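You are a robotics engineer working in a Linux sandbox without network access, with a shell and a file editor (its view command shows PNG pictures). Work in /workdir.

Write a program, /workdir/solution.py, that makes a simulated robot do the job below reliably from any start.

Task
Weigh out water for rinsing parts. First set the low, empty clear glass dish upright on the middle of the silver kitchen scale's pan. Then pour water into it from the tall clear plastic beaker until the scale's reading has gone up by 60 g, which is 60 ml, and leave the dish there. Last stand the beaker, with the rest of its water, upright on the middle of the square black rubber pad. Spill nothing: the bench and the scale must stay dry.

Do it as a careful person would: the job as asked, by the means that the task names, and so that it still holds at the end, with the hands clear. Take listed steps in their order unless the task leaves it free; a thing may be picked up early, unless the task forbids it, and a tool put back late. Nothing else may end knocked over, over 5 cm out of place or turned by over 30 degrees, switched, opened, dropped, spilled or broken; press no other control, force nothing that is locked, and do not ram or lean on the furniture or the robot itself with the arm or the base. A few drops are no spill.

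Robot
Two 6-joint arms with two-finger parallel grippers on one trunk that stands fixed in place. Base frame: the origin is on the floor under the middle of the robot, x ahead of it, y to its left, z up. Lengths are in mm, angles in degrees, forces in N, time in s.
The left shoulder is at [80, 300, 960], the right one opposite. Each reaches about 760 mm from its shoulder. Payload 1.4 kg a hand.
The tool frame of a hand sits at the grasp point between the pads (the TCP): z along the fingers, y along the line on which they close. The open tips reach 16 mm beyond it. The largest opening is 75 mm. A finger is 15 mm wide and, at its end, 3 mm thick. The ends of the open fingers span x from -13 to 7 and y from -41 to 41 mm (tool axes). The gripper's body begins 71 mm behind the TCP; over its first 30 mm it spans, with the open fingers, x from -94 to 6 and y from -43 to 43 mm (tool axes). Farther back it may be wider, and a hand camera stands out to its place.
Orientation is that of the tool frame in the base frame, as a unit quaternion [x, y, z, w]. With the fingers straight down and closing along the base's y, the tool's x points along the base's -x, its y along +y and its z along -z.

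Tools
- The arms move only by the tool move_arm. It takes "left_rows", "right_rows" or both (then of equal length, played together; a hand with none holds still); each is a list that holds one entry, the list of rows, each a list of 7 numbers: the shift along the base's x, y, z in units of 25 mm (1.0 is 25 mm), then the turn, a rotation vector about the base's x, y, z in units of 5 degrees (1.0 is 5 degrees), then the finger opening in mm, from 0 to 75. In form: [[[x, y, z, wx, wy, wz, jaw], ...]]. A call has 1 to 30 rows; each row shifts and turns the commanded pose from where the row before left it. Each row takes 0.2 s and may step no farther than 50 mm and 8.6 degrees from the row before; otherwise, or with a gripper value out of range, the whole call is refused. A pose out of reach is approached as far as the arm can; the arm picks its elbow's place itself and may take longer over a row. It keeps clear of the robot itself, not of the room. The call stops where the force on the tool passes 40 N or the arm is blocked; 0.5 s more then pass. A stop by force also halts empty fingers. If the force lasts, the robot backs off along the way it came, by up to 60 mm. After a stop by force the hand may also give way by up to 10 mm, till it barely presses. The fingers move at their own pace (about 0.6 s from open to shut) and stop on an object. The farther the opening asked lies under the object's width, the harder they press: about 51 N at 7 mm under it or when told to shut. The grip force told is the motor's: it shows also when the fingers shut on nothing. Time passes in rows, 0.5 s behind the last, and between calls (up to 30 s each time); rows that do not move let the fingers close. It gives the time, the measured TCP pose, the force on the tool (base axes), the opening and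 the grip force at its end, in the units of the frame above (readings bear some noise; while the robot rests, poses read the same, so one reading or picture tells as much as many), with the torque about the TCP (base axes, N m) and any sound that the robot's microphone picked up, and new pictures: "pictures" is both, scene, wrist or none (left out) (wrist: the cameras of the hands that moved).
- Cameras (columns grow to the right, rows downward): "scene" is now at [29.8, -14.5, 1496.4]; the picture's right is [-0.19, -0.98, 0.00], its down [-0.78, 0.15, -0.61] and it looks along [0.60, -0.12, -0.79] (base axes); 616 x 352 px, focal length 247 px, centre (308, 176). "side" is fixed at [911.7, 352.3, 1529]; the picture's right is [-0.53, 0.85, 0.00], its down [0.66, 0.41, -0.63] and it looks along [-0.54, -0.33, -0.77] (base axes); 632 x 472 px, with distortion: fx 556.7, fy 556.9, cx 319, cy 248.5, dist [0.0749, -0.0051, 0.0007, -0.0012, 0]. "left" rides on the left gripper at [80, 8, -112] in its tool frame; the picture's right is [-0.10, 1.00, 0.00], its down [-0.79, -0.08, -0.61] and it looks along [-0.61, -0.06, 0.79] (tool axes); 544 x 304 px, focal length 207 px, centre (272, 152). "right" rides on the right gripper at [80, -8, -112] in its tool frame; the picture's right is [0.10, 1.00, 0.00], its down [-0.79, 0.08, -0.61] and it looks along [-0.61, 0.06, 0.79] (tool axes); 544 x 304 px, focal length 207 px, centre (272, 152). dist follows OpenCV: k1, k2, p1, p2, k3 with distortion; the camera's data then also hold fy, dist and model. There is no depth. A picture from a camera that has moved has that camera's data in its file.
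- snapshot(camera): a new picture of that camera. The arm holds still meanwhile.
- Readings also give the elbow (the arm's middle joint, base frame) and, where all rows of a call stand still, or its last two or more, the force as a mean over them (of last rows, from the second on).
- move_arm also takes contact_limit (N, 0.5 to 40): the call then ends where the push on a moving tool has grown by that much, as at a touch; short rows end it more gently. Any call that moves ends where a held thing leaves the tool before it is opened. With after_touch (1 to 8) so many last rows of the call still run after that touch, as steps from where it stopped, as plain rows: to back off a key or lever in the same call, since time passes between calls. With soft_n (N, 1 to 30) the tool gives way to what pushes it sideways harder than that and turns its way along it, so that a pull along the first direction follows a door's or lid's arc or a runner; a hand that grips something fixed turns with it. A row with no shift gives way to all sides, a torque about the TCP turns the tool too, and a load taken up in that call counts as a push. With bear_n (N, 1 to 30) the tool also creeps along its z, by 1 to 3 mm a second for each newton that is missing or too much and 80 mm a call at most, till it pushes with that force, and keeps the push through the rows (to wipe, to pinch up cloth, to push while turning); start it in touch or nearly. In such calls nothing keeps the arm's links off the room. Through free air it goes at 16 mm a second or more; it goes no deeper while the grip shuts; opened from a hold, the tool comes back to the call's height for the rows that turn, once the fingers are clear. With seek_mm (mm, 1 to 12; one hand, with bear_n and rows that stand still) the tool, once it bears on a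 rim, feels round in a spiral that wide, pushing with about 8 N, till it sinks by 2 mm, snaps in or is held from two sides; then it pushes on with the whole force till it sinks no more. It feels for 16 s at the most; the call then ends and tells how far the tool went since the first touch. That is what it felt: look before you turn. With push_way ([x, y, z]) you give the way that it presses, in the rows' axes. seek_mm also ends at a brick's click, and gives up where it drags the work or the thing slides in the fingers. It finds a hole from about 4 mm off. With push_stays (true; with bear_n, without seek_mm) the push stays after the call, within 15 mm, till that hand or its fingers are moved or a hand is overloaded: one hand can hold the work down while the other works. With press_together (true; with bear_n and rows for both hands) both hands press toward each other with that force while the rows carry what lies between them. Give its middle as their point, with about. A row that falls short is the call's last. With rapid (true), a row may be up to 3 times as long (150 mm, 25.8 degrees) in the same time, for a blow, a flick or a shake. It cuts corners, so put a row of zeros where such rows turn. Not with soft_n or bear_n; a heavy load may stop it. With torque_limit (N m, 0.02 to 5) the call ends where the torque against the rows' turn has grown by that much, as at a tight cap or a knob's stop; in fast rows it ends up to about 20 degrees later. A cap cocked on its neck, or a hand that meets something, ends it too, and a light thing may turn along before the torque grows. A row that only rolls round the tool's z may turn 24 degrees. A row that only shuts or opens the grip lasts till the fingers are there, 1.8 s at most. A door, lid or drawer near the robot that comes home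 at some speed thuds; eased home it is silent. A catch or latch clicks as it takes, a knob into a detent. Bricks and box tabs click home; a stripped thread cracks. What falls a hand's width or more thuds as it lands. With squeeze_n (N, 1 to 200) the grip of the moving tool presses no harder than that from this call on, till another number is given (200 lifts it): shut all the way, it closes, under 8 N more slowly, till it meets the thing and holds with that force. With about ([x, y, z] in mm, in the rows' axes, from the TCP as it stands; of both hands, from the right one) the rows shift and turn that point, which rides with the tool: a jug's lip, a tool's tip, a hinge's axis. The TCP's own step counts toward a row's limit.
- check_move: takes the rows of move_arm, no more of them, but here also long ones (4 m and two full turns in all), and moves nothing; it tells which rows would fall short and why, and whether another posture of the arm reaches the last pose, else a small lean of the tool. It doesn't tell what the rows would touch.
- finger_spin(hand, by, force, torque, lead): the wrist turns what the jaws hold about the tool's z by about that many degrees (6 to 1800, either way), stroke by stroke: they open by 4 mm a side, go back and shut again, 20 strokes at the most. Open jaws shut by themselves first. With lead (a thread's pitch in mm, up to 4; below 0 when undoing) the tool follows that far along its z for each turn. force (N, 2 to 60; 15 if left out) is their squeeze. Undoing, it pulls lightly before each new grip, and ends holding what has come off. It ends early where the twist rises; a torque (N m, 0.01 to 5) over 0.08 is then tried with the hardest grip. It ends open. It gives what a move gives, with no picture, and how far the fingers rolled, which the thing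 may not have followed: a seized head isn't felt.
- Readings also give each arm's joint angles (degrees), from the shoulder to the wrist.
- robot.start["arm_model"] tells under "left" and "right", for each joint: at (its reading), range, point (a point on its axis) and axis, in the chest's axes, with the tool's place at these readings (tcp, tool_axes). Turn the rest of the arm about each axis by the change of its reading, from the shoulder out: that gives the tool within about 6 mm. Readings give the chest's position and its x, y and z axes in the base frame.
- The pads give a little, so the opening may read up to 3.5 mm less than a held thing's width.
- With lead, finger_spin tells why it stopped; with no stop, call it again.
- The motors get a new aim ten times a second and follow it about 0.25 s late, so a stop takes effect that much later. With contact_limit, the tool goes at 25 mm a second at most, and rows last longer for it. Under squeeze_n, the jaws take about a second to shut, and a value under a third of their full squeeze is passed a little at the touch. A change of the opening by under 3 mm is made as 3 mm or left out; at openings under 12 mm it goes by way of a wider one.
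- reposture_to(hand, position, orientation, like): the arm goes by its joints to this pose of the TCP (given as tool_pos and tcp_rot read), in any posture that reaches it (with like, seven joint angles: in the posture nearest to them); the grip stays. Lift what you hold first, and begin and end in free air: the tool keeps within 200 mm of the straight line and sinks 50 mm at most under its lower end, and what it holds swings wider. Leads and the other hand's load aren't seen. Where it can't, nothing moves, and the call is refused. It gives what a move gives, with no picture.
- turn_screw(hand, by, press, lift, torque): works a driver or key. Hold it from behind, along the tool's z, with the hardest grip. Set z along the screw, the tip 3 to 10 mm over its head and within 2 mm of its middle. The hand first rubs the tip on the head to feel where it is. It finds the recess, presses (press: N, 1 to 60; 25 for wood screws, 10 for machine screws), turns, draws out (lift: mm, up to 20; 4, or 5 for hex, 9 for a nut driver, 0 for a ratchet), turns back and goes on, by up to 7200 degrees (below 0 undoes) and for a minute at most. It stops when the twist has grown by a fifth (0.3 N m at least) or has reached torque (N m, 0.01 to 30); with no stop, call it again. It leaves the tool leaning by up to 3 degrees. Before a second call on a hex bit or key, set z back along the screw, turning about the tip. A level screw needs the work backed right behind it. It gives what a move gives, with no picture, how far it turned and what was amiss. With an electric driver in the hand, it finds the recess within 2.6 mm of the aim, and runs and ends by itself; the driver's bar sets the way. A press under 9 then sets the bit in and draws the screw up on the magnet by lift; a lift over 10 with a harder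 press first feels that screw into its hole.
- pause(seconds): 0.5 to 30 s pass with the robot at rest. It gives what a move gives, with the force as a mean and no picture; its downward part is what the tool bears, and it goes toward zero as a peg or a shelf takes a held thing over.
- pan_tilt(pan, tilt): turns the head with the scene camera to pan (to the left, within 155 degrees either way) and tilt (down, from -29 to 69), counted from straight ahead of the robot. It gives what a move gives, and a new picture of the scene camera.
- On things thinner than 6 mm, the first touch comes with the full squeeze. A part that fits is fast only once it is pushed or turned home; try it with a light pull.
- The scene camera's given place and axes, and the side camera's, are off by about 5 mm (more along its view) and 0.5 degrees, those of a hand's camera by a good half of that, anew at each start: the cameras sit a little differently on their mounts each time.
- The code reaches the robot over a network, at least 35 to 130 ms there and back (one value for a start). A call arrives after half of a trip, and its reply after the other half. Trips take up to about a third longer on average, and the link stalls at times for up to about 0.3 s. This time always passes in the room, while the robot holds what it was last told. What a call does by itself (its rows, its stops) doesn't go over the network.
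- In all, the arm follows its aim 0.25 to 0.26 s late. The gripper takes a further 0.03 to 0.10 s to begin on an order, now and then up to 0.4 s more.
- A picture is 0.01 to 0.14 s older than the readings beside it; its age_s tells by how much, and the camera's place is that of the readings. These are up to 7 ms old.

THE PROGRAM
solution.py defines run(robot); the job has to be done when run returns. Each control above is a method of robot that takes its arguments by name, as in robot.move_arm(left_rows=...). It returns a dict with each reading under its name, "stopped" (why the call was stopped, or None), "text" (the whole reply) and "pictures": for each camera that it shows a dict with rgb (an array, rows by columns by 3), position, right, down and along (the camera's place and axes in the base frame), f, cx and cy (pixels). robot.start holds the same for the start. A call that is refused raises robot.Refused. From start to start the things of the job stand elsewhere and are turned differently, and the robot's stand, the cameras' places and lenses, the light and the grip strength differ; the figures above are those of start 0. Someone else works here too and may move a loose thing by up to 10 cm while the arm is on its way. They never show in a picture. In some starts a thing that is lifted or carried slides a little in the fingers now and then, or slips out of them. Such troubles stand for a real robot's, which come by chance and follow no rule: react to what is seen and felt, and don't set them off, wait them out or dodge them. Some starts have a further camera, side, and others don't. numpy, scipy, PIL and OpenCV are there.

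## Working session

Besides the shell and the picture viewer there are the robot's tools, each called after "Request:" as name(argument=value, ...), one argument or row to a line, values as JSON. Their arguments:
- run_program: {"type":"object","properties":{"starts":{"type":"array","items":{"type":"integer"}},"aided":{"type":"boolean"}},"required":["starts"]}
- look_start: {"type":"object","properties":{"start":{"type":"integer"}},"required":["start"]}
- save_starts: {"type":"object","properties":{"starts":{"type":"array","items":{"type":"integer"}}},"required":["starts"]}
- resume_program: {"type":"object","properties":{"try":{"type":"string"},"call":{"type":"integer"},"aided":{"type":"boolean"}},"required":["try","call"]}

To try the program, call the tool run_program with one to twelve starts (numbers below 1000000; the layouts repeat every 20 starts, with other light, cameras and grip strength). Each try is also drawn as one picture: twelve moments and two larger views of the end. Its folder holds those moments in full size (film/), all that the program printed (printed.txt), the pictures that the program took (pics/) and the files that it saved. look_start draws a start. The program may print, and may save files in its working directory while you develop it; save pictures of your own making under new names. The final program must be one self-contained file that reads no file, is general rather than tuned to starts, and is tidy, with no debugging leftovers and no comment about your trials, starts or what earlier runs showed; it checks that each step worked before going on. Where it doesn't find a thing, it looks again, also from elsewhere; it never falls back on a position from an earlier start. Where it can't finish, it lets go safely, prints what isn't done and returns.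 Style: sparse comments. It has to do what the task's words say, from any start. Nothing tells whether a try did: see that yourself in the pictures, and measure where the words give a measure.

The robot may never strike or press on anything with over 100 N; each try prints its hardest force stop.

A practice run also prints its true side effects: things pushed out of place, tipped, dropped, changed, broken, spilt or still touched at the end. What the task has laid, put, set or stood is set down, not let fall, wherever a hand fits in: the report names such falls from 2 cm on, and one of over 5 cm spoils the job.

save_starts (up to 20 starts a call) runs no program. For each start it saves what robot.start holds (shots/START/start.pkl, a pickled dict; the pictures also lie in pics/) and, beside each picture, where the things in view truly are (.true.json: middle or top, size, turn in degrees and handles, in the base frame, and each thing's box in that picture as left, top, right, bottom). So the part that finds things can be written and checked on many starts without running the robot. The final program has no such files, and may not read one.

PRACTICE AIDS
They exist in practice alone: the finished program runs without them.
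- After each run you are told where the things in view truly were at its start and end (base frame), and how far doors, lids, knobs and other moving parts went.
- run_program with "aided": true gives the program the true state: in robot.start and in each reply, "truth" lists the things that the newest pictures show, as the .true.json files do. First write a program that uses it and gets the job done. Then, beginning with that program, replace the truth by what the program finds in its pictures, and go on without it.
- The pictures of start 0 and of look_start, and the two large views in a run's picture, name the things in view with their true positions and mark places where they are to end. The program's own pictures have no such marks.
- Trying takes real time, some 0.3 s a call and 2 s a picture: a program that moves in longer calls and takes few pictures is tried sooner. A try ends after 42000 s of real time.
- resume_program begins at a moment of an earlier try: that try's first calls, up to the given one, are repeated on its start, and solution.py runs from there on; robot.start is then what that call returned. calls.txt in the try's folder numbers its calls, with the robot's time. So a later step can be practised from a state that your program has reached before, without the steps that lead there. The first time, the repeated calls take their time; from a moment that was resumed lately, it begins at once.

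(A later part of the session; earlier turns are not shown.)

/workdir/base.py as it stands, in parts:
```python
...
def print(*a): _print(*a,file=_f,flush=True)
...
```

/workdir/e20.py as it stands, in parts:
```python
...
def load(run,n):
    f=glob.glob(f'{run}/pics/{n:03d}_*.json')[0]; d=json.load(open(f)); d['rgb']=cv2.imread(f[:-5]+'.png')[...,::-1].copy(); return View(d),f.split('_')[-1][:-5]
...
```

```bash
cd /workdir && cat src/f_plan.py src/g_pour.py && cat src/a_geo.py && cat dev_tail.py
```

```text
SAFE_Z = BENCH + 165.0
LIFT = 36.0
Plan = namedtuple("Plan", "merit arm hold yaw")


def hand_points(opening):
    cube = np.array([87.0, 0, -121]) + np.array(list(itertools.product((-12, 12), (-21, 21), (-12, 12))))
    stalk = np.array([(87.0, 0, -121), (-10.0, 0, -135)])
    return np.vstack([np.linspace(a, b, 4) for hull in [*hand_hulls(opening), cube, stalk]
                      for a, b in itertools.combinations(hull, 2)])


def holds_for(vessel):
    """Poses of the hand in the vessel's frame: the dish is taken by its wall, the beaker from the side."""
    if vessel is DISH:
        return [Pose(np.array([0, side * (DISH.radius - 2.5), DISH.height - 8]), tool_turn(0, pitch))
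                for pitch in (50, 56, 42, 61, 33, 22) for side in (1, -1)]
    return [Pose(53.0 * Z, tool_turn(0, 62)), Pose(63.0 * Z, tool_turn(0, 66))]


def hand_for(hold, base, yaw):
    spin = turn(Z * yaw)
    return Pose(base + spin @ hold.p, spin @ hold.R)


def above(pose):
    """A pose at a safe height, drawn back along the hand's heading."""
    rise = max(SAFE_Z - pose.p[2], 0)
    return shifted(pose, rise * (Z - 0.3 * heading(azimuth(pose.R[:, 2]))))


def look_pose(arm, target, height=SAFE_Z):
    """The steepest view of a point that the arm reaches, with the point clear of the fingers."""
    yaw = arm.bearing(target)
    for pitch in range(15, 65, 5):
        R = tool_turn(yaw, pitch)
        camera = R @ arm.mount.p
        back = (height + camera[2] - target[2]) * np.tan(np.radians(pitch + 17))
        pose = Pose(np.r_[(target - back * heading(yaw) - camera)[:2], height], R)
        if arm.reaches([pose]):
            return pose
    raise Trouble("a thing stands out of the arm's reach")


def looks_green(rgb):
    return (rgb[..., 1] > 1.15 * rgb[..., 0]) & (rgb[..., 1] > 0.92 * rgb[..., 2])


class Bench:
    """What stands where, and how much room that leaves."""

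    def __init__(self, survey):
        self.scale = Flat(survey, (220, 170), 20, PAN_TOP - 1, looks_grey, True)
        self.pad = Flat(survey, (153, 153), 4, BENCH + 1, looks_black, False, 3)
        self.mat = Flat(survey, (160, 250), 10, BENCH + 2, looks_salmon, True)
        self.at, self.front, self.clutter_gap = {}, None, None

    @property
    def pan(self):
        return self.scale.to_world(PAN_MIDDLE) + Z

    def place_for(self, vessel):
        return self.pan if vessel is DISH else self.pad.to_world()

    def resting(self, vessel, points):
        """Poses of a vessel with its foot at these points: upright, or leaning on the scale's edge."""
        outward = (points - self.scale.nearest(points)) * [1, 1, 0]
        gap = np.linalg.norm(outward, axis=-1, keepdims=True)
        on_scale = gap < 1
        sine = (PAN_TOP - BENCH) / (vessel.radius + gap) * (~on_scale & (gap < vessel.radius - 5))
        height = np.where(on_scale, PAN_TOP, BENCH + (self.pad.gap(points) < 0)[..., None] + vessel.radius * sine)
        lean = np.degrees(np.arcsin(sine)) * np.cross(Z, outward) / np.maximum(gap, 1)
        return Pose(points * [1, 1, 0] + height * Z, turn(lean))

    def way_in(self, vessel, hold, base, yaw):
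        """From a pose that has the vessel in view to the one that grips it."""
        lean = self.resting(vessel, base).R
        steps = [(55, 48), (0, 38), (0, 0)] if vessel is DISH else [(72, 16), (56, 0), (0, 0)]
        hands = [hand_for(hold, up * Z - back * heading(yaw), yaw) for back, up in steps]
        return [Pose(base + lean @ hand.p, lean @ hand.R) for hand in hands]

    def map_clutter(self, view):
        """Whatever is neither bare bench nor a known thing counts as an obstacle."""
        for vessel, base in self.at.items():
            view.hide_vessel(vessel, base)
        grid = bench_grid(BENCH)
        pixels = view.project(grid)
        green = looks_green(sample(view.rgb, pixels) + 5)
        self.front = GRID_X[np.argmax(green.mean(1) > 0.3)]
        clutter = ~green & (sample(view.free, pixels) > 0.5) & (grid[..., 0] > self.front + 20)
        for flat in (self.scale, self.pad, self.mat):
            if flat.found:
                clutter &= flat.gap(grid) > 10 + flat.top - BENCH
        clutter = cv2.morphologyEx(clutter.astype(np.uint8), cv2.MORPH_OPEN, np.ones((4, 4)))
        # What stands up from the bench is nearer than it seems.
        clutter |= grid_value(clutter, grid + 0.06 * (grid - view.camera.p))
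        self.clutter_gap = CELL * cv2.distanceTransform(1 - clutter, cv2.DIST_L2, 3)

    def room(self, points, moved):
        """The least gap, in mm, between the points and all things but the vessel that is moved."""
        gaps = [points[:, 2] - BENCH, np.maximum(self.scale.gap(points), points[:, 2] - PAN_TOP - 2)]
        for vessel, base in self.at.items():
            if vessel is not moved:
                gaps.append(np.maximum(np.linalg.norm((points - base)[:, :2], axis=1) - vessel.radius,
                                       points[:, 2] - base[2] - vessel.height))
        # The clutter map is rough, so it only ever weighs against a way and rules none out.
        gaps.append(np.maximum(8.5 + grid_value(self.clutter_gap, points) / 4, points[:, 2] - BENCH - 100))
        return min(gap.min() for gap in gaps)

    def merit(self, arm, vessel, poses, points):
        room = min(self.room(pose.p + points @ pose.R.T, vessel) for pose in poses)
        return min(room, 14, 2 * arm.least_slack(poses)) if room > 3 else room

    def best_yaw(self, arm, vessel, hold, base):
        points, best = hand_points(vessel.opening), (0, None)
        for swerve in (0, 8, -8, 18, -18, 30, -30, 45, -45):
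            yaw = arm.bearing(base) + swerve
            poses = self.way_in(vessel, hold, base, yaw)
            merit = self.merit(arm, vessel, [above(poses[0]), *poses], points) - abs(swerve) / 50
            best = max(best, (merit, yaw), key=lambda option: option[0])
            if best[0] > 13:
                break
        return best

    def way(self, arm, vessel, hold, start, end):
        """Merit and stops (x, y, z, yaw) of a low carry. The beaker goes round the scale's front and its button."""
        y_start, y_end = self.scale.to_local(np.array([start[:3], end[:3]]))[:, 1]
        corners = [self.scale.to_world((-152, y)) for y, line in ((-126, -60), (60, 60))
                   if vessel is BEAKER and (line - y_start) * (y_end - line) > 0]
        corners = [np.r_[corner, arm.bearing(corner)] for corner in (corners if y_start < y_end else corners[::-1])]
        body = np.vstack([circle(vessel.radius, z)[0] for z in (0, vessel.height)])
        points, options = np.vstack([hand_points(vessel.opening), (body - hold.p) @ hold.R]), []
        for lift in (LIFT, 75, 115):
            stops = np.array([start, *corners, end])
            stops[:, 2] = BENCH + lift
            poses = [hand_for(hold, stop[:3], stop[3]) for stop in stops]
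            options.append((self.merit(arm, vessel, [poses[0], *along(poses, 25)], points), stops))
            if options[-1][0] > 5:
                break
        return max(options, key=lambda option: option[0])

    def onward(self, arm, vessel, hold, start, end):
        """Merit and stops for carrying a vessel from start (x, y, z, yaw) and setting it down at end."""
        merit, yaw = self.best_yaw(arm, vessel, hold, end)
        if merit <= 3:
            return merit, None
        way_merit, stops = self.way(arm, vessel, hold, start, np.r_[end, yaw])
        return min(merit, way_merit), stops

    def plan(self, arm, vessel, start, end=None):
        """The best way for an arm to take a vessel at start and, if an end is given, to set it down there."""
        best = None
        for hold in holds_for(vessel):
            merit, yaw = self.best_yaw(arm, vessel, hold, start)
            if end is not None and merit > 7:
                merit = min(merit, self.onward(arm, vessel, hold, np.r_[start, yaw], end)[0])
            if merit > (best.merit if best else 7):
                best = Plan(merit, arm, hold, yaw)
                if merit > 13:
                    break
        return best

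    def free_spots(self, vessel):
        """Level places to set a vessel down on for a while."""
        spots = bench_grid(BENCH)[::5, ::5].reshape(-1, 3)
        edge = vessel.radius + 8
        free = (self.clutter_gap[::5, ::5].ravel() > edge + 12) & (spots[:, 0] > self.front + edge + 10)
        for flat in (self.scale, self.pad, self.mat):
            if flat.found:
                free &= flat.gap(spots) > edge
        spots = np.vstack([spots[free], self.pad.to_world()])
        other = BEAKER if vessel is DISH else DISH
        spots = spots[np.linalg.norm(spots - self.at[other], axis=1) > edge + other.radius + 20]
        return [*spots, self.at[vessel]] if self.scale.gap(self.at[vessel]) > edge else list(spots)


# With the grip this far up the beaker, it has slid too far to pour with.
LOOSE_HOLD = 86.0
# A dip gives this share of the water that stands over the lip, less what the brim holds back.
DIP_SHARE, BRIM_ML = 0.68, 6.0
STEEPEST, MOST_ML = 88.0, 185.0
WATCH_WAY = np.array([-40.0, -40.0, 70.0])


def kept_at(tilt):
    """Millilitres that the beaker can hold at a tilt."""
    radius, across = BEAKER.radius - 1.5, np.linspace(-1, 1, 101)
    depth = np.clip(BEAKER.height - 2 - radius * (1 - across) * np.tan(np.radians(tilt)), 0, None)
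    return np.pi * radius ** 2 * np.average(depth, weights=np.sqrt(1 - across ** 2)) / 1000


def tilt_keeping(volume):
    tilts = np.arange(STEEPEST, -0.1, -0.5)
    return float(np.interp(volume, [kept_at(tilt) for tilt in tilts], tilts))


def next_portion(missing):
    """Millilitres to aim for. The smallest dip gives about 4, so the last but one leaves that much."""
    return max(missing - 0.5, 2) if missing < 7 else min(missing - 4.5, 0.66 * missing, 30)


def pour_pose(hold, dish, yaw, tilt):
    """The lip lies over the dish, and the beaker's wall clears the rim. It tips forward and to the right."""
    way = yaw - 60
    inside = np.interp(tilt, [0, 30, 50], [-20, 15, 32])
    over = np.interp(tilt, [0, 30, 50, 60, 70, 80], [54, 56, 48, 38, 30, 23])
    lip = dish + (inside - DISH.radius) * heading(way) + (DISH.height + over) * Z
    upright = hand_for(hold, -BEAKER.radius * heading(way) - BEAKER.height * Z, yaw)
    tip = turn(tilt * heading(way + 90))
    return Pose(lip + tip @ upright.p, tip @ upright.R)


def watch_poses(arm, display):
    """Views of the display from the right, with the hand rolled away from the pouring one."""
    poses = []
    for side, rise, distance, swerve, pitch, roll in ((-105, 46, 185, 22, 76, -102), (-98, 42, 190, 28, 80, -98),
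                                                      (-126, 34, 190, -15, 79, -90)):
        camera = display + distance * (np.cos(np.radians(rise)) * heading(side) + np.sin(np.radians(rise)) * Z)
        R = tool_turn(arm.bearing(display) + swerve, pitch, roll)
        poses.append(Pose(camera - R @ arm.mount.p, R))
    return [pose for pose in poses if arm.reaches([pose])]


"""Weigh 60 g of water from the beaker into the glass dish on the kitchen scale."""
import contextlib
import itertools
from collections import namedtuple

import cv2
import numpy as np
from scipy.spatial.transform import Rotation

BENCH = 760.0
PAN_TOP = BENCH + 18.0
PAN_MIDDLE = np.array([18.0, 0.0])
WANTED_G = 60
OPEN = 75.0

Y, Z = np.eye(3)[1:]
Pose = namedtuple("Pose", "p R")
Edge = namedtuple("Edge", "points tangents channel sign owner")
Fit = namedtuple("Fit", "x doubt good seen")
Vessel = namedtuple("Vessel", "name radius height weight opening grip_range squeeze")
DISH = Vessel("dish", 46.0, 60.0, 1.3, 36.0, (1.5, 16.0), 25)
BEAKER = Vessel("beaker", 31.0, 95.0, 1.3, OPEN, (52.0, 68.0), 30)


class Trouble(Exception):
    """Something went wrong that a fresh look at the bench may mend."""


class GiveUp(Exception):
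    """The job can't be finished."""


def turn(rotvec):
    return Rotation.from_rotvec(np.asarray(rotvec, float), degrees=True).as_matrix()


def turn_between(start, end):
    return Rotation.from_matrix(end @ start.T).as_rotvec(degrees=True)


def heading(degrees):
    return np.array([np.cos(np.radians(degrees)), np.sin(np.radians(degrees)), 0.0])


def azimuth(vector):
    return float(np.degrees(np.arctan2(vector[1], vector[0])))


def tool_turn(yaw, pitch, roll=0.0):
    """Fingers toward the heading yaw, raised by pitch from straight down."""
    return turn(Z * yaw) @ turn(-Y * pitch) @ np.diag([-1.0, 1.0, -1.0]) @ turn(Z * roll)


def shifted(pose, shift):
    return Pose(pose.p + shift, pose.R)


def between(start, end, step=40.0, swing=7.0):
    rotvec = turn_between(start.R, end.R)
    count = int(np.ceil(max(np.linalg.norm(end.p - start.p) / step, np.linalg.norm(rotvec) / swing, 1e-6)))
    return [Pose(start.p + (end.p - start.p) * k / count, turn(rotvec * k / count) @ start.R)
            for k in range(1, count + 1)]


def along(poses, step=40.0, swing=7.0):
    return [p for a, b in zip(poses, poses[1:]) for p in between(a, b, step, swing)]


def circle(radius, height, count=36):
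    """Points of a level circle, and its tangents there."""
    angles = np.arange(count) * 2 * np.pi / count
    points = np.stack([np.cos(angles), np.sin(angles), 0 * angles], -1)
    return radius * points + height * Z, np.cross(Z, points)


def jacobian(function, x, delta=0.01):
    base = function(x)
    return base, np.stack([(function(x + delta * e) - base) / delta for e in np.eye(len(x))], -1)


class Chain:
    """The six joints of one arm."""
    USED = [0, 1, 3, 4, 5, 6]

    def __init__(self, start, side):
        model = start["arm_model"][side]
        chest = np.array(start["chest position"], float)
        self.home = np.array(model["at"])[self.USED]
        self.low, self.high = np.array(model["range"])[self.USED].T
        self.points = np.array(model["point"])[self.USED] + chest
        axes = np.array(model["axis"])[self.USED]
        self.axes = axes / np.linalg.norm(axes, axis=1, keepdims=True)
        self.tool = Pose(np.array(model["tcp"]) + chest,
                         Rotation.from_matrix(np.array(model["tool_axes"]).T).as_matrix())

    def links(self, q):
        R, t, points, axes = np.eye(3), np.zeros(3), [], []
        for point, axis, spin in zip(self.points, self.axes, turn(self.axes * (q - self.home)[:, None])):
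            points.append(R @ point + t)
            axes.append(R @ axis)
            R, t = R @ spin, t + R @ (point - spin @ point)
        return Pose(R @ self.tool.p + t, R @ self.tool.R), np.array(points), np.array(axes)

    def forward(self, q):
        return self.links(q)[0]

    def inverse(self, pose, seed=None):
        wrist = pose.p + pose.R @ (self.tool.R.T @ (self.points[5] - self.tool.p))
        if np.linalg.norm(wrist - self.points[0]) > 640:
            return None
        if seed is None:
            seed = np.array([self.axes[0, 2] * azimuth(wrist - self.points[0]), 45, 75, 30, 90, 0])
        q = np.array(seed, float)
        for _ in range(25):
            now, points, axes = self.links(q)
            error = np.r_[pose.p - now.p, 200 * np.radians(turn_between(now.R, pose.R))]
            if np.linalg.norm(error) < 0.1:
                return q
            J = np.vstack([np.cross(axes, now.p - points).T, 200 * axes.T])
            step = np.degrees(np.linalg.solve(J.T @ J + 20 * np.eye(6), J.T @ error))
            q = q + step * min(1.0, 25 / np.abs(step).max())
            q[2] = max(q[2], 16.0)
        return None




# ---- development wrapper
import pickle, traceback
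np.set_printoptions(precision=1, suppress=True, linewidth=200)
_f = open("dbg.txt", "w")
def dbg(*a): print(*a, file=_f, flush=True)
class Spy:
    def __init__(s, robot):
        s.r = robot; s.Refused = robot.Refused; s.start = robot.start; s.log = []; s.truth = {t['name']: t for t in robot.start.get('truth', [])}
    def __getattr__(s, name):
        def call(**kw):
            tag = ' '.join(f.name for f in traceback.extract_stack() if f.name in ('survey_bench', 'search', 'take', 'check_hold', 'inspect', 'reading', 'dose'))
            r = getattr(s.r, name)(**kw); s.log.append((tag, name, kw, r))
            s.truth.update({t['name']: t for t in r.get('truth', [])})
            ex = [l for l in r['text'].split('\n') if l and not l.startswith(('left_', 'right_', 'chest', 'head', 'clock', 'left joints', 'right joints'))]
            if name != 'pan_tilt' and name != 'snapshot' and (ex or r['stopped']): dbg('   !', len(s.log), r['stopped'], ex)
            return r
        return call
_job = None
def _wrap(cls, name, before=None, after=None):
    f = getattr(cls, name)
    def g(s, *a, **k):
        if before: before(s, *a, **k)
        r = f(s, *a, **k)
        if after: after(s, r, *a, **k)
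        return r
    setattr(cls, name, g)
def _show(tag, vessel, base):
    j = _job; t = j.robot.truth.get({'dish': 'glass rinsing dish', 'beaker': 'plastic water beaker'}[vessel.name]); e = ''
    if t and base is not None and 'kitchen scale pan' in j.robot.truth:
        shift = np.r_[j.bench.pan[:2] - j.robot.truth['kitchen scale pan']['top'][:2], 0]
        e = f"err {base + vessel.height / 2 * Z - t['centre'] - shift} tilt {t['tilt']}"
    dbg(vessel.name, len(j.robot.log), tag, base, e)
_ms, _fs, _best = match_scores, find_standing, [0]
def match_scores(*a, **k):
    r = _ms(*a, **k); _best[0] = r.max(); return r
def find_standing(view, vessel, expected, *a):
    r = _fs(view, vessel, expected, *a); _show(('sure' if a[1] < 100 else 'spot') + ' %.2f' % _best[0], vessel, r); return r
def _held(j, view):
    arm, v = j.working, j.carried; R = arm.pose.R @ j.hold.R.T
    _show(f'held {_best[0]:.2f} 0 {j.hold.p} w {arm.opening} off {arm.pose.p - arm.goal.p}', v, arm.pose.p + R @ (v.height / 2 * Z - j.hold.p) - v.height / 2 * Z)
_wrap(Job, '__init__', after=lambda j, r, *a: globals().update(_job=j))
_wrap(Job, 'check_hold', after=_held)
_wrap(Job, 'take', before=lambda j, v, p: dbg('take', v.name, p.arm.side, round(p.merit, 1), p.hold.p, round(np.degrees(np.arccos(-p.hold.R[2, 2]))), round(p.yaw)))
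_wrap(Job, 'put_aside', before=lambda j: dbg('aside', j.stance()))
_wrap(Job, 'inspect', after=lambda j, r, *vs: [dbg('OFF BY', v.name, j.at[v] - j.bench.place_for(v)) for v in vs])
_wrap(Job, 'weigh', after=lambda j, r: dbg('WEIGH', j.poured, 'volume', round(j.volume)))
_wrap(Trouble, '__init__', before=lambda t, m: dbg('TROUBLE', len(_job.robot.log), m))
_run = run
def run(robot):
    robot = Spy(robot)
    try: _run(robot)
    except Exception: dbg(traceback.format_exc()); print('CRASHED')
    finally: dbg('UNDONE', _job.undone()); pickle.dump((robot.start, robot.log), open('log.pkl', 'wb'))
```

```bash
cd /workdir && ls runs | tail -30; ls runs/030_start301; python3 - <<'P'
import pickle
for r in ('030_start301','030_start313'):
    L=pickle.load(open(f'runs/{r}/log.pkl','rb'))
    print(type(L),len(L)); 
    e=L[0]
    print(type(e), [type(x) for x in e] if isinstance(e,(list,tuple)) else e.keys())
P
```

```text
026_start224
026_start225
026_start228
026_start229
026_start235
026_start236
027_start208
027_start221
027_start222
027_start223
027_start226
027_start237
028_start300
028_start301
028_start302
028_start303
028_start304
028_start305
028_start306
028_start307
028_start308
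028_start309
029_start301
029_start302
029_start309
029_start310
029_start311
029_start312
030_start301
030_start313
calls.txt
dbg.txt
film
film.png
log.pkl
pics
printed.txt
solution.py
<class 'tuple'> 2
<class 'dict'> dict_keys(['stopped', 'text', 'clock', 'left_tool_pos', 'left_tcp_rot', 'left_ft_force', 'left_ft_torque', 'left_gripper_width', 'left_grasp_force', 'left_joint angles', 'left_elbow', 'right_tool_pos', 'right_tcp_rot', 'right_ft_force', 'right_ft_torque', 'right_gripper_width', 'right_grasp_force', 'right_joint angles', 'right_elbow', 'chest position', 'chest axes', 'head pan, tilt', 'truth', 'pictures', 'arm_model'])
<class 'tuple'> 2
<class 'dict'> dict_keys(['stopped', 'text', 'clock', 'left_tool_pos', 'left_tcp_rot', 'left_ft_force', 'left_ft_torque', 'left_gripper_width', 'left_grasp_force', 'left_joint angles', 'left_elbow', 'right_tool_pos', 'right_tcp_rot', 'right_ft_force', 'right_ft_torque', 'right_gripper_width', 'right_grasp_force', 'right_joint angles', 'right_elbow', 'chest position', 'chest axes', 'head pan, tilt', 'truth', 'pictures', 'arm_model'])
```

```bash
cd /workdir && python3 - <<'P'
import pickle, numpy as np
np.set_printoptions(precision=2,suppress=True,linewidth=200)
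for r in ('030_start301','030_start313'):
    S,L=pickle.load(open(f'runs/{r}/log.pkl','rb'))
    print(r, S['arm_model']['left']['range'])
    for i,(tag,name,kw,rep) in enumerate(L):
        if 'out of reach' in rep['text']:
            for k in range(i-6,i+2):
                tag,name,kw,rep=L[k]
                print(k+1,tag,name,rep.get('left_joint angles'),rep.get('left_tool_pos'),rep.get('left_gripper_width'))
                if 'left_rows' in kw: print('     ',np.array(kw['left_rows'][0])[:3].tolist().__repr__()[:0], np.round(np.array(kw['left_rows'][0]),2).tolist())
                if 'out of reach' in rep['text']: print([l for l in rep['text'].split('\n') if 'reach' in l or 'row' in l])
P
grep -n -B6 -A3 TROUBLE runs/030_start301/dbg.txt | cut -c1-220 | head -60
```

```text
030_start301 [[-148.0, 173.0], [-88.0, 118.0], [0.0, 0.0], [2.0, 175.0], [-88.0, 88.0], [2.0, 178.0], [-118.0, 118.0]]
43  move_arm [12.9, 35.8, 0.0, 100.3, -9.5, 86.2, -3.9] [598.7, 168.2, 861.6] 2.2
       [[-0.03, 0.14, -0.22, 0.01, 0.06, 0.27, 0.0]]
44  move_arm [13.3, 35.7, 0.0, 100.2, -9.0, 86.7, -3.9] [596.8, 166.6, 860.8] 2.2
       [[-0.04, -0.19, 0.2, 0.15, 0.05, -0.15, 0.0]]
45  move_arm [13.0, 35.7, 0.0, 100.0, -8.4, 86.5, -4.0] [596.9, 168.8, 860.8] 2.2
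       [[0.06, 0.16, 0.02, -0.05, 0.04, -0.01, 0.0]]
46 check_hold snapshot None None None
47  move_arm [13.3, 36.9, 0.0, 98.2, -8.1, 86.6, -3.9] [602.7, 165.2, 860.0] 2.2
       [[0.08, -0.09, -0.17, 0.02, 0.06, 0.0, 0.0], [0.1, -0.09, -0.06, 0.01, 0.0, 0.0, 0.0]]
48  move_arm [13.2, 37.0, 0.0, 98.2, -8.1, 86.8, -4.1] [602.9, 165.9, 859.2] 2.2
       [[-0.52, 0.19, -0.79, 0.28, 0.64, 0.0, 0.0], [0.0, 0.0, 0.0, -0.0, 0.0, 0.0, 0.0]]
49  move_arm [13.2, 36.9, 0.0, 98.2, -8.2, 86.7, -4.1] [603.5, 166.3, 860.8] 36.2
       [[0.0, 0.0, 0.0, -0.0, 0.0, 0.0, 36.0], [0.0, 0.0, 0.0, 0.0, 0.0, 0.0, 36.0], [0.0, 0.0, 0.0, 0.0, 0.0, 0.0, 36.0]]
["left hand out of reach, approached as far as the arm can: row 1 (row 1: the arm can't take that pose from this posture; short by 0.0 mm and 4.0 degrees)"]
50  reposture_to [13.1, 36.9, 0.0, 98.2, -8.2, 86.7, -4.1] [603.5, 166.5, 860.9] 36.2
030_start313 [[-148.0, 173.0], [-88.0, 118.0], [0.0, 0.0], [2.0, 175.0], [-88.0, 88.0], [2.0, 178.0], [-118.0, 118.0]]
73 check_hold snapshot None None None
74  move_arm [17.3, 50.5, 0.0, 73.9, 1.9, 87.9, -2.4] [658.1, 109.8, 861.4] 5.7
       [[0.13, -0.23, -0.37, 0.06, 0.09, -0.03, 0.0], [0.1, -0.06, -0.12, 0.02, 0.01, 0.02, 0.0]]
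75  move_arm [17.4, 51.2, 0.0, 73.9, 2.4, 88.3, -2.5] [654.9, 110.2, 852.4] 5.7
       [[-0.11, 0.06, -0.41, 0.16, 0.2, -0.03, 0.0]]
76 check_hold snapshot None None None
77  move_arm [17.3, 52.2, 0.0, 75.5, -0.5, 88.2, -2.5] [654.7, 110.9, 839.6] 5.7
       [[-0.06, 0.02, -0.26, -0.0, -0.01, 0.0, 0.0], [-0.02, 0.01, -0.14, 0.0, 0.0, 0.0, 0.0], [-0.02, 0.01, -0.14, 0.0, 0.0, 0.0, 0.0], [-0.02, 0.01, -0.14, 0.0, 0.0, 0.0, 0.0]]
78  move_arm [17.4, 52.1, 0.0, 76.1, -1.5, 88.3, -2.5] [654.6, 109.9, 839.2] 5.7
       [[-0.41, 0.17, -0.71, 0.28, 0.62, -0.01, 0.0], [0.0, 0.0, 0.0, 0.0, 0.0, 0.0, 0.0]]
79  move_arm [17.3, 52.0, 0.0, 76.1, -1.6, 88.3, -2.5] [655.5, 110.8, 840.0] 35.6
       [[0.0, 0.0, 0.0, -0.0, 0.0, 0.0, 36.0], [0.0, 0.0, 0.0, 0.0, 0.0, 0.0, 36.0], [0.0, 0.0, 0.0, 0.0, 0.0, 0.0, 36.0]]
["left hand out of reach, approached as far as the arm can: row 1 (row 1: the arm can't take that pose from this posture; short by 0.0 mm and 3.0 degrees)"]
80  reposture_to [17.3, 52.0, 0.0, 76.1, -1.6, 88.3, -2.5] [655.6, 111.1, 839.9] 35.6
9-dish 34 held 0.38 0 [ 2. 42. 52.] w 5.1 off [ 0.4 -0.1  2.4] [615.7 -12.8 797.2] err [-0.8 -0.5  2.2] tilt 1
10-dish 37 held 0.41 0 [-4. 42. 60.] w 2.2 off [ 1.8 -3.   6.3] [608.2  54.2 794.6] err [ 3.6 -3.4 14.6] tilt 5
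11-dish 39 held 0.39 0 [-4. 42. 61.] w 2.2 off [ 0.7 -3.1  0.2] [600.7  56.9 795.1] err [ 4.3 -2.9 16.1] tilt 5
12-dish 41 held 0.39 0 [-4. 42. 59.] w 2.2 off [ 0.6 -2.7  0.2] [582.9 133.3 798. ] err [ 2.8 -0.9 17. ] tilt 4
13-dish 46 held 0.42 0 [ 2. 42. 69.] w 2.2 off [0.3 0.8 0.4] [578.  138.6 780.7] err [-3.3  2.6  2.7] tilt 0
14-   ! 49 None ["left hand out of reach, approached as far as the arm can: row 1 (row 1: the arm can't take that pose from this posture; short by 0.0 mm and 4.0 degrees)"]
15:TROUBLE 50 the left arm stopped: out of reach
16-beaker 62 sure 0.63 [ 422.5 -220.5  760. ] err [ 0.7 -1.8 -0.5] tilt 0
17-dish 65 sure 0.57 [586. 136. 778.] err [-0.4  0.5  0. ] tilt 0
18-take beaker left 13.8 [ 0.  0. 53.] 62 -63
19-beaker 67 spot 0.58 [ 425.1 -219.2  760. ] err [ 4.2 -0.8 -0.5] tilt 0
20-beaker 70 spot 0.42 [ 424.1 -218.4  760. ] err [ 3.2 -0.3 -0.5] tilt 0
21-beaker 73 spot 0.34 None 
22:TROUBLE 73 the beaker is not where it was
23-take beaker left 13.8 [ 0.  0. 53.] 62 -63
24-beaker 76 spot 0.58 [ 425.6 -220.   760. ] err [ 4.7 -1.9 -0.5] tilt 0
25-beaker 79 spot 0.45 [ 423.7 -218.   760. ] err [ 2.7  0.1 -0.5] tilt 0
26-beaker 82 spot 0.44 [ 429.2 -227.5  760. ] err [ 8.2 -9.4 -0.5] tilt 0
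27-beaker 84 spot 0.57 [ 424.3 -220.6  760. ] err [ 3.2 -2.4 -0.5] tilt 0
28-beaker 86 held 0.24 0 [ 8.  0. 52.] w 60.8 off [-0.6 -1.  -0.5] [ 425.1 -221.6  760. ] err [ 2.8 -3.4 -0.5] tilt 0
29-PINCH 7.0
30:TROUBLE 92 staged
31-beaker 106 sure 0.66 [ 419.5 -227.5  760. ] err [ 0.9 -0.5 -0.5] tilt 0
32-dish 109 sure 0.59 [584.5 136.  778. ] err [-0.9  0.7  0. ] tilt 0
33-take beaker left 13.8 [ 0.  0. 53.] 62 -64
```

```bash
cd /workdir && grep -l "out of reach" runs/*/dbg.txt runs/*/printed.txt; grep -h "out of reach" runs/*/dbg.txt | cut -c1-200 | head -20; python3 - <<'P'
import pickle, numpy as np
from scipy.spatial.transform import Rotation as Ro
np.set_printoptions(precision=2,suppress=True,linewidth=200)
for r,n in (('030_start301',49),('030_start313',79),('029_start301',None)):
    S,L=pickle.load(open(f'runs/{r}/log.pkl','rb'))
    p=np.array(S['left_tool_pos']); R=Ro.from_quat(S['left_tcp_rot'])
    for i,(tag,name,kw,rep) in enumerate(L[:90]):
        if name=='move_arm' and 'left_rows' in kw:
            for row in kw['left_rows'][0]:
                p=p+25*np.array(row[:3]); R=Ro.from_rotvec(5*np.array(row[3:6]),degrees=True)*R
            if (n and n-8<i+1<=n) or (not n and 35<i<60):
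                print(r,i+1,'cmd-meas',p-rep['left_tool_pos'],(R*Ro.from_quat(rep['left_tcp_rot']).inv()).as_rotvec(degrees=True),rep['left_ft_force'],rep['left_gripper_width'], kw.keys()-{'left_rows','pictures'})
    if n: print(L[n-1][3]['text'])
P
diff runs/030_start301/solution.py final.py | head -80
```

```text
runs/008_start18/dbg.txt
runs/017_start113/dbg.txt
runs/021_start130/dbg.txt
runs/030_start301/dbg.txt
runs/030_start313/dbg.txt
runs/008_start18/printed.txt
runs/021_start130/printed.txt
runs/030_start301/printed.txt
runs/030_start313/printed.txt
   ! 106 None ['left hand out of reach, approached as far as the arm can: row 1 (row 1: the arm would meet the other arm; short by 2.0 mm and 4.0 degrees)']
   ! 169 None ["left hand out of reach, approached as far as the arm can: row 1 (row 1: the arm can't take that pose from this posture; short by 0.0 mm and 3.0 degrees)"]
TROUBLE 169 the left arm stopped: out of reach
   ! 45 None ['right hand out of reach, approached as far as the arm can: row 1 (row 1: the arm is stretched; short by 0.0 mm and 3.0 degrees)']
TROUBLE 46 the right arm stopped: out of reach
   ! 49 None ["left hand out of reach, approached as far as the arm can: row 1 (row 1: the arm can't take that pose from this posture; short by 0.0 mm and 4.0 degrees)"]
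TROUBLE 50 the left arm stopped: out of reach
   ! 79 None ["left hand out of reach, approached as far as the arm can: row 1 (row 1: the arm can't take that pose from this posture; short by 0.0 mm and 3.0 degrees)"]
TROUBLE 80 the left arm stopped: out of reach
030_start301 42 cmd-meas [ 2.97 -0.52 -2.11] [-0.48 -0.8   0.01] [-0.9, -0.4, 1.6] 2.2 set()
030_start301 43 cmd-meas [ 1.14 -0.08 -3.27] [-0.11 -0.12  0.58] [0.5, 0.2, 2.0] 2.2 set()
030_start301 44 cmd-meas [ 2.12 -3.24  2.43] [ 0.17 -0.17 -0.14] [-0.4, 0.7, 0.4] 2.2 set()
030_start301 45 cmd-meas [ 3.43 -1.32  2.86] [ 0.   -0.39 -0.23] [-4.0, 0.2, -0.2] 2.2 set()
030_start301 47 cmd-meas [ 2.2  -2.17 -2.07] [ 0.13  0.16 -0.08] [-7.9, 0.8, -0.3] 2.2 set()
030_start301 48 cmd-meas [-10.99   1.77 -20.95] [ 1.24  3.29 -0.05] [0.5, 0.5, 3.7] 2.2 set()
030_start301 49 cmd-meas [-11.59   1.37 -22.55] [ 1.34  3.64 -0.15] [0.7, -0.4, 0.9] 36.2 set()
clock: 69.4
left_tool_pos: [603.5, 166.3, 860.8]
left_tcp_rot: [0.147, 0.882, -0.061, 0.444]
left_ft_force: [0.7, -0.4, 0.9]
left_mean force: [1.91, -0.36, 0.66]
left_ft_torque: [0.01, 0.05, -0.02]
left_gripper_width: 36.2
left_grasp_force: 0.1
left_joint angles: [13.2, 36.9, 0.0, 98.2, -8.2, 86.7, -4.1]
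left_elbow: [234.0, 259.3, 1171.0]
left hand out of reach, approached as far as the arm can: row 1 (row 1: the arm can't take that pose from this posture; short by 0.0 mm and 4.0 degrees)
right_tool_pos: [392.5, -414.1, 1010.8]
right_tcp_rot: [0.141, 0.853, -0.096, 0.494]
right_ft_force: [1.9, 0.2, 1.0]
right_mean force: [1.67, 0.06, 0.71]
right_ft_torque: [-0.02, 0.05, -0.06]
right_gripper_width: 75.1
right_grasp_force: 0.0
right_joint angles: [-17.9, -23.6, 0.0, 135.2, 8.0, 92.2, -0.3]
right_elbow: [-21.0, -273.9, 1202.0]
left joints allow a turn about the tool's z of: [110.0, -120.0]
chest position: [0.1, -0.1, 959.9]
chest axes: [[1.0, 0.0, 0.0], [0.0, 1.0, 0.0], [0.0, 0.0, 1.0]]
head pan, tilt: [-0.1, 52.0]
030_start313 72 cmd-meas [ 6.05 -1.81 20.89] [-1.21 -2.55  0.06] [1.9, -1.3, -1.7] 5.7 set()
030_start313 74 cmd-meas [ 3.04 -3.73  3.71] [-0.56 -0.82  0.04] [-5.8, 2.2, 0.0] 5.7 set()
030_start313 75 cmd-meas [ 3.37 -2.64  2.39] [-0.34 -0.92 -0.17] [-5.6, 1.9, -0.8] 5.7 set()
030_start313 77 cmd-meas [ 0.81 -2.32 -1.83] [-0.29 -0.61 -0.17] [2.1, -0.1, 2.0] 5.7 set()
030_start313 78 cmd-meas [ -9.43   2.91 -19.09] [ 1.3   2.89 -0.15] [0.6, 1.1, 3.3] 5.7 set()
030_start313 79 cmd-meas [-10.33   2.01 -19.89] [ 1.33  3.04 -0.14] [3.0, -0.9, 1.0] 35.6 set()
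clock: 102.7
left_tool_pos: [655.5, 110.8, 840.0]
left_tcp_rot: [0.161, 0.878, -0.072, 0.444]
left_ft_force: [3.0, -0.9, 1.0]
left_mean force: [3.06, -1.12, 0.04]
left_ft_torque: [0.03, 0.01, -0.01]
left_gripper_width: 35.6
left_grasp_force: 0.0
left_joint angles: [17.3, 52.0, 0.0, 76.1, -1.6, 88.3, -2.5]
left_elbow: [277.8, 232.0, 1122.9]
left hand out of reach, approached as far as the arm can: row 1 (row 1: the arm can't take that pose from this posture; short by 0.0 mm and 3.0 degrees)
right_tool_pos: [402.0, -412.1, 1013.1]
right_tcp_rot: [0.152, 0.849, -0.065, 0.501]
right_ft_force: [2.6, -0.5, 1.5]
right_mean force: [2.16, -0.26, 1.09]
right_ft_torque: [0.0, 0.03, 0.01]
right_gripper_width: 35.9
right_grasp_force: 0.1
right_joint angles: [-19.1, -21.7, 0.0, 133.8, 7.2, 88.6, 2.0]
right_elbow: [-13.9, -275.1, 1205.0]
left joints allow a turn about the tool's z of: [110.0, -120.0]
chest position: [-0.0, -0.2, 960.1]
chest axes: [[1.0, 0.0, 0.0], [0.0, 1.0, 0.0], [0.0, 0.0, 1.0]]
head pan, tilt: [0.1, 51.9]
029_start301 38 cmd-meas [ 5.03  1.41 18.18] [-0.94 -2.6   0.11] [9.8, -3.0, -3.6] 4.9 set()
029_start301 39 cmd-meas [ 4.6  -0.16 16.96] [-0.9  -1.94  0.3 ] [6.2, -1.6, -4.1] 4.6 set()
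029_start301 41 cmd-meas [ 5.67 -0.9  13.42] [-0.65 -2.14 -0.25] [5.0, -1.7, -0.4] 4.6 set()
029_start301 42 cmd-meas [ 8.62 -5.75 12.51] [-1.   -1.87 -0.69] [-2.8, 1.6, 0.0] 4.6 set()
029_start301 43 cmd-meas [ 8.67 -3.18  9.84] [-1.02 -1.52  0.09] [-7.1, -0.5, -2.5] 4.6 set()
029_start301 44 cmd-meas [ 7.04 -5.26  7.1 ] [-0.8  -1.05 -0.08] [-2.9, 1.2, -0.9] 4.6 set()
029_start301 45 cmd-meas [ 3.6  -2.41  2.5 ] [-0.53 -0.73 -0.13] [0.8, 0.6, -1.4] 4.6 set()
029_start301 47 cmd-meas [ 2.31 -4.29  0.89] [-0.44 -0.71  0.1 ] [-0.5, 1.0, 0.9] 4.6 set()
029_start301 48 cmd-meas [ -7.89  -1.39 -14.26] [ 0.81  2.15 -0.35] [0.2, 0.4, 2.6] 4.6 set()
029_start301 49 cmd-meas [ -7.69  -1.19 -14.06] [ 0.75  2.05 -0.24] [-0.2, -0.5, 2.2] 35.6 set()
029_start301 50 cmd-meas [-2.36  0.1   4.78] [-0.12 -0.03 -0.38] [3.7, -1.0, -1.6] 35.6 set()
029_start301 51 cmd-meas [ 1.24 -0.8  10.72] [-0.46 -0.99 -0.21] [-5.4, 0.1, -3.9] 35.6 set()
029_start301 52 cmd-meas [-1.24 -2.33 -3.26] [0.27 0.72 0.06] [1.9, 0.2, 0.4] 35.6 set()
029_start301 54 cmd-meas [-1.7   0.39 -4.58] [ 0.39  0.03 -0.26] [-7.4, 12.8, -3.5] 35.6 set()
029_start301 56 cmd-meas [0.34 0.33 6.06] [-0.49 -0.6  -0.33] [4.4, -6.3, -1.1] 74.5 set()
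029_start301 57 cmd-meas [ 0.42 -2.14  0.41] [-0.27 -0.27  0.11] [-2.7, 3.6, 1.9] 74.5 set()
029_start301 59 cmd-meas [ 0.09 -3.6  -1.29] [-0.21 -0.21  0.18] [-2.7, 4.8, 2.0] 74.5 set()
1348,1414d1347
< 
< 
< # ---- development wrapper
< import pickle, traceback
< np.set_printoptions(precision=1, suppress=True, linewidth=200)
< _f = open("dbg.txt", "w")
< def dbg(*a): print(*a, file=_f, flush=True)
< class Spy:
<     def __init__(s, robot):
<         s.r = robot; s.Refused = robot.Refused; s.start = robot.start; s.log = []; s.truth = {t['name']: t for t in robot.start.get('truth', [])}
<     def __getattr__(s, name):
<         def call(**kw):
<             tag = ' '.join(f.name for f in traceback.extract_stack() if f.name in ('survey_bench', 'search', 'take', 'check_hold', 'inspect', 'reading', 'dose'))
<             r = getattr(s.r, name)(**kw); s.log.append((tag, name, kw, r))
<             s.truth.update({t['name']: t for t in r.get('truth', [])})
<             ex = [l for l in r['text'].split('\n') if l and not l.startswith(('left_', 'right_', 'chest', 'head', 'clock', 'left joints', 'right joints'))]
<             if name != 'pan_tilt' and name != 'snapshot' and (ex or r['stopped']): dbg('   !', len(s.log), r['stopped'], ex)
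<             return r
<         return call
< _job = None
< def _wrap(cls, name, before=None, after=None):
<     f = getattr(cls, name)
<     def g(s, *a, **k):
<         if before: before(s, *a, **k)
<         r = f(s, *a, **k)
<         if after: after(s, r, *a, **k)
<         return r
<     setattr(cls, name, g)
< def _show(tag, vessel, base):
<     j = _job; t = j.robot.truth.get({'dish': 'glass rinsing dish', 'beaker': 'plastic water beaker'}[vessel.name]); e = ''
<     if t and base is not None and 'kitchen scale pan' in j.robot.truth:
<         shift = np.r_[j.bench.pan[:2] - j.robot.truth['kitchen scale pan']['top'][:2], 0]
<         e = f"err {base + vessel.height / 2 * Z - t['centre'] - shift} tilt {t['tilt']}"
<     dbg(vessel.name, len(j.robot.log), tag, base, e)
< _ms, _fs, _best = match_scores, find_standing, [0]
< def match_scores(*a, **k):
<     r = _ms(*a, **k); _best[0] = r.max(); return r
< def find_standing(view, vessel, expected, *a):
<     r = _fs(view, vessel, expected, *a); _show(('sure' if a[1] < 100 else 'spot') + ' %.2f' % _best[0], vessel, r); return r
< def _held(j, view):
<     arm, v = j.working, j.carried; R = arm.pose.R @ j.hold.R.T
<     _show(f'held {_best[0]:.2f} 0 {j.hold.p} w {arm.opening} off {arm.pose.p - arm.goal.p}', v, arm.pose.p + R @ (v.height / 2 * Z - j.hold.p) - v.height / 2 * Z)
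< _wrap(Job, '__init__', after=lambda j, r, *a: globals().update(_job=j))
< _wrap(Job, 'check_hold', after=_held)
< _wrap(Job, 'take', before=lambda j, v, p: dbg('take', v.name, p.arm.side, round(p.merit, 1), p.hold.p, round(np.degrees(np.arccos(-p.hold.R[2, 2]))), round(p.yaw)))
< _wrap(Job, 'put_aside', before=lambda j: dbg('aside', j.stance()))
< _wrap(Job, 'inspect', after=lambda j, r, *vs: [dbg('OFF BY', v.name, j.at[v] - j.bench.place_for(v)) for v in vs])
< _wrap(Job, 'weigh', after=lambda j, r: dbg('WEIGH', j.poured, 'volume', round(j.volume)))
< _wrap(Trouble, '__init__', before=lambda t, m: dbg('TROUBLE', len(_job.robot.log), m))
< _run = run
< def run(robot):
<     robot = Spy(robot)
<     try: _run(robot)
<     except Exception: dbg(traceback.format_exc()); print('CRASHED')
<     finally: dbg('UNDONE', _job.undone()); pickle.dump((robot.start, robot.log), open('log.pkl', 'wb'))
< 
< _carry = Job.carry; _once = []
< def _staged(j, stops, while_firm=False):
<     if j.carried is BEAKER and not _once:
<         _once.append(1); arm = j.working; s = j.stance(); side = heading(s[3] + 90)
<         arm.weight = 0; arm.set_jaw(75); g = arm.goal
<         arm.move(shifted(g, 70 * Z), step=8); arm.set_jaw(30)
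<         arm.move(shifted(g, 70 * Z + 29 * side), shifted(g, 42 * Z + 29 * side), step=6); arm.settle()
<         arm.set_jaw(0, rows=6); dbg('PINCH', arm.opening); j.check_hold.__func__; arm.snapshot()
<         raise Trouble('staged')
<     return _carry(j, stops, while_firm)
< Job.carry = _staged
```

```bash
cd /workdir && python3 - <<'P'
import pickle, numpy as np, os
np.set_printoptions(precision=2,suppress=True,linewidth=200)
for r,n in (('017_start113',169),('021_start130',45),('008_start18',106)):
    f=f'runs/{r}/log.pkl'
    if not os.path.exists(f): print(r,'no log'); continue
    S,L=pickle.load(open(f,'rb'))
    for k in (n-2,n-1):
        e=L[k]; kw=e[2]
        print(r,k+1,e[1],{s:np.round(v[0],2).tolist()[:3] for s,v in kw.items() if s.endswith('rows')})
P
cat e21.py e33.py
```

```text
017_start113 168 move_arm {'left_rows': [[-0.27, 0.24, -0.94, 0.48, 0.51, -0.01, 0.0], [0.0, 0.0, 0.0, 0.0, 0.0, 0.0, 0.0]]}
017_start113 169 move_arm {'left_rows': [[0.0, 0.0, 0.0, 0.0, 0.0, 0.0, 75.0], [0.0, 0.0, 0.0, 0.0, 0.0, 0.0, 75.0], [0.0, 0.0, 0.0, 0.0, 0.0, 0.0, 75.0]]}
021_start130 44 move_arm {'right_rows': [[-0.47, -0.3, -1.18, -0.45, 0.83, -0.04, 0.0], [0.0, 0.0, 0.0, 0.0, 0.0, 0.0, 0.0]]}
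021_start130 45 move_arm {'right_rows': [[0.0, 0.0, 0.0, 0.0, 0.0, 0.0, 36.0], [0.0, 0.0, 0.0, 0.0, 0.0, 0.0, 36.0], [0.0, 0.0, 0.0, 0.0, 0.0, 0.0, 36.0]]}
008_start18 105 pause {}
008_start18 106 move_arm {'left_rows': [[-0.02, -0.04, 0.06, 0.8, -0.1, 0.02, 0.0]]}
# builds held.pkl: frames of check_hold with the hand's frame as world
import sys,glob,re,pickle,numpy as np
exec(open('final.py').read())
out=[]
for run in sorted(glob.glob('runs/02[3-9]*')):
    try: st,log=pickle.load(open(run+'/log.pkl','rb'))
    except Exception: continue
    L=open(run+'/dbg.txt').read().split('\n')
    class R:
        start=st
        def snapshot(s,camera): return next(r for t,n,k,r in log if n=='snapshot' and k['camera']==camera)
    sv=Survey(); arms={s:Arm(R(),s,sv) for s in('left','right')}
    for a in arms.values(): a.calibrate_mount()
    seq=None; spot=None
    for l in L:
        m=re.match(r'take (\w+) (\w+) \S+ \[(.*?)\] (\d+) (\S+)',l)
        if m:
            seq=dict(yaw=float(m[5]),run=run,vessel=m[1],side=m[2],p=np.array(m[3].split(),float),pitch=int(m[4]),frames=[]); a=arms[m[2]]; mt=a.mount_with(a.errors); seq['mount']=(mt.p,mt.R); out.append(seq)
        m=re.match(r'(dish|beaker) \d+ spot \S+ \[(.*?)\] err \[(.*?)\]',l)
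        if m and seq and not seq['frames']: seq['spot_err']=np.array(m[3].split(),float)
        m=re.match(r'(dish|beaker) (\d+) held ([\d.-]+) ([\d.-]+) \[(.*?)\] w (\S+)',l)
        if m:
            e=re.search(r'err \[(.*?)\] tilt (\S+)',l); r=log[int(m[2])-1][3]
            if seq['side'] not in r.get('pictures',{}): continue
            p=dict(r['pictures'][seq['side']])
            seq['frames'].append(dict(n=int(m[2]),pic=p,w=float(m[6]),est=np.array(m[5].split(),float),err=np.array(e[1].split(),float) if e else None,tilt=float(e[2]) if e else None,tag=log[int(m[2])-1][0]))
out=[s for s in out if s['frames']]
pickle.dump(out,open('held.pkl','wb')); print(len(out),sum(len(s['frames']) for s in out),sum(f['err'] is not None for s in out for f in s['frames']))
import os; os.environ['OMP_NUM_THREADS']='1'; os.environ['OPENBLAS_NUM_THREADS']='1'
import sys,pickle,numpy as np
exec(open('final.py').read()); cv2.setNumThreads(1)
for s in pickle.load(open('held.pkl','rb'))[int(sys.argv[1])::2]:
    v=DISH if s['vessel']=='dish' else BEAKER
    planned=Pose(s['p'],tool_turn(0,s['pitch'])); m=Pose(*s['mount']); g=Grip(v,planned); out=[]
    for f in s['frames']:
        view=View(f['pic']); view.camera=m
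        for hull in hand_hulls(f['w']): view.hide(hull,camera=m)
        p=g.follow(view,Pose(np.zeros(3),np.eye(3))).p
        out.append((p[0],p[2],g.swing,f['tilt'],f['est'][2]+f['err'][2],'dose' in f['tag']))
    o=np.array(out); u=o[o[:,5]==0]; ze=u[:,1]-u[:,4]
    if np.abs(ze).max()>7 or abs(u[-1,2]-u[-1,1]*np.sin(np.radians(u[-1,3])))>4: print(s['run'][5:],v.name,'swing/tilt',u[-1,2].round(),u[-1,3],'zerr',ze.round().astype(int),flush=True)
```

```bash
cd /workdir && cat > e34.py <<'P'
import pickle, numpy as np, glob, sys
from scipy.spatial.transform import Rotation as Ro
np.set_printoptions(precision=1,suppress=True,linewidth=200)
out=[]
for r in sorted(sum((glob.glob(f'runs/{a}*') for a in sys.argv[1:]),[])):
    try: S,L=pickle.load(open(f'{r}/log.pkl','rb'))
    except Exception: continue
    for side in ('left','right'):
        p=np.array(S[side+'_tool_pos']); R=Ro.from_quat(S[side+'_tcp_rot']); hist=[]
        for i,(tag,name,kw,rep) in enumerate(L):
            if name=='reposture_to' and kw['hand']==side or (name=='move_arm' and rep['stopped']): p=np.array(rep[side+'_tool_pos']); R=Ro.from_quat(rep[side+'_tcp_rot'])
            elif name=='move_arm' and side+'_rows' in kw:
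                rows=np.array(kw[side+'_rows'][0])
                for row in rows: p=p+25*row[:3]; R=Ro.from_rotvec(5*row[3:6],degrees=True)*R
                hist.append((rows,np.array(rep[side+'_tool_pos']),p-rep[side+'_tool_pos'],np.linalg.norm((R*Ro.from_quat(rep[side+'_tcp_rot']).inv()).as_rotvec(degrees=True))))
                if len(hist)>3 and rows[0,6]>30 and len(rows)==3 and hist[-2][0][0,6]==0 and len(hist[-2][0])==2:
                    a,b,c=hist[-3:]
                    out.append((rows[0,6],a[2][2],b[1][2]-a[1][2],np.linalg.norm((b[1]-a[1])[:2]),c[1][2]-b[1][2],np.linalg.norm((c[1]-b[1])[:2]),c[2][2],c[3]))
o=np.array(out)
for w in (36,75):
    u=o[o[:,0]==w]; print(w,len(u),'cmd-meas z before | bear dz, dxy | open dz,dxy | cmd-meas z, angle'); print(np.percentile(u[:,1:],[0,10,50,90,100],axis=0))
P
python3 e34.py 023 025 026 027 029 030
```

```text
36 41 cmd-meas z before | bear dz, dxy | open dz,dxy | cmd-meas z, angle
[[ -5.6 -13.7   0.1  -8.4   0.  -22.5   0.7]
 [ -2.3  -4.3   0.3  -6.4   0.4 -19.3   1. ]
 [  1.4  -0.9   0.6  -1.1   1.  -14.7   1.8]
 [  8.   -0.4   2.5   1.    3.1  -9.7   2.5]
 [ 14.7  -0.3   4.3   1.6   4.5  -6.4   3.9]]
75 50 cmd-meas z before | bear dz, dxy | open dz,dxy | cmd-meas z, angle
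[[ -5.2  -3.8   0.   -9.4   0.1 -17.3   0.7]
 [ -3.5  -1.8   0.2  -4.6   0.1 -13.9   0.9]
 [  0.6  -0.5   0.4  -0.5   0.7 -10.7   1.5]
 [  4.9  -0.3   0.9   0.3   2.4  -6.8   1.8]
 [  9.    0.    1.7   0.9   4.5  -6.    2.8]]
```

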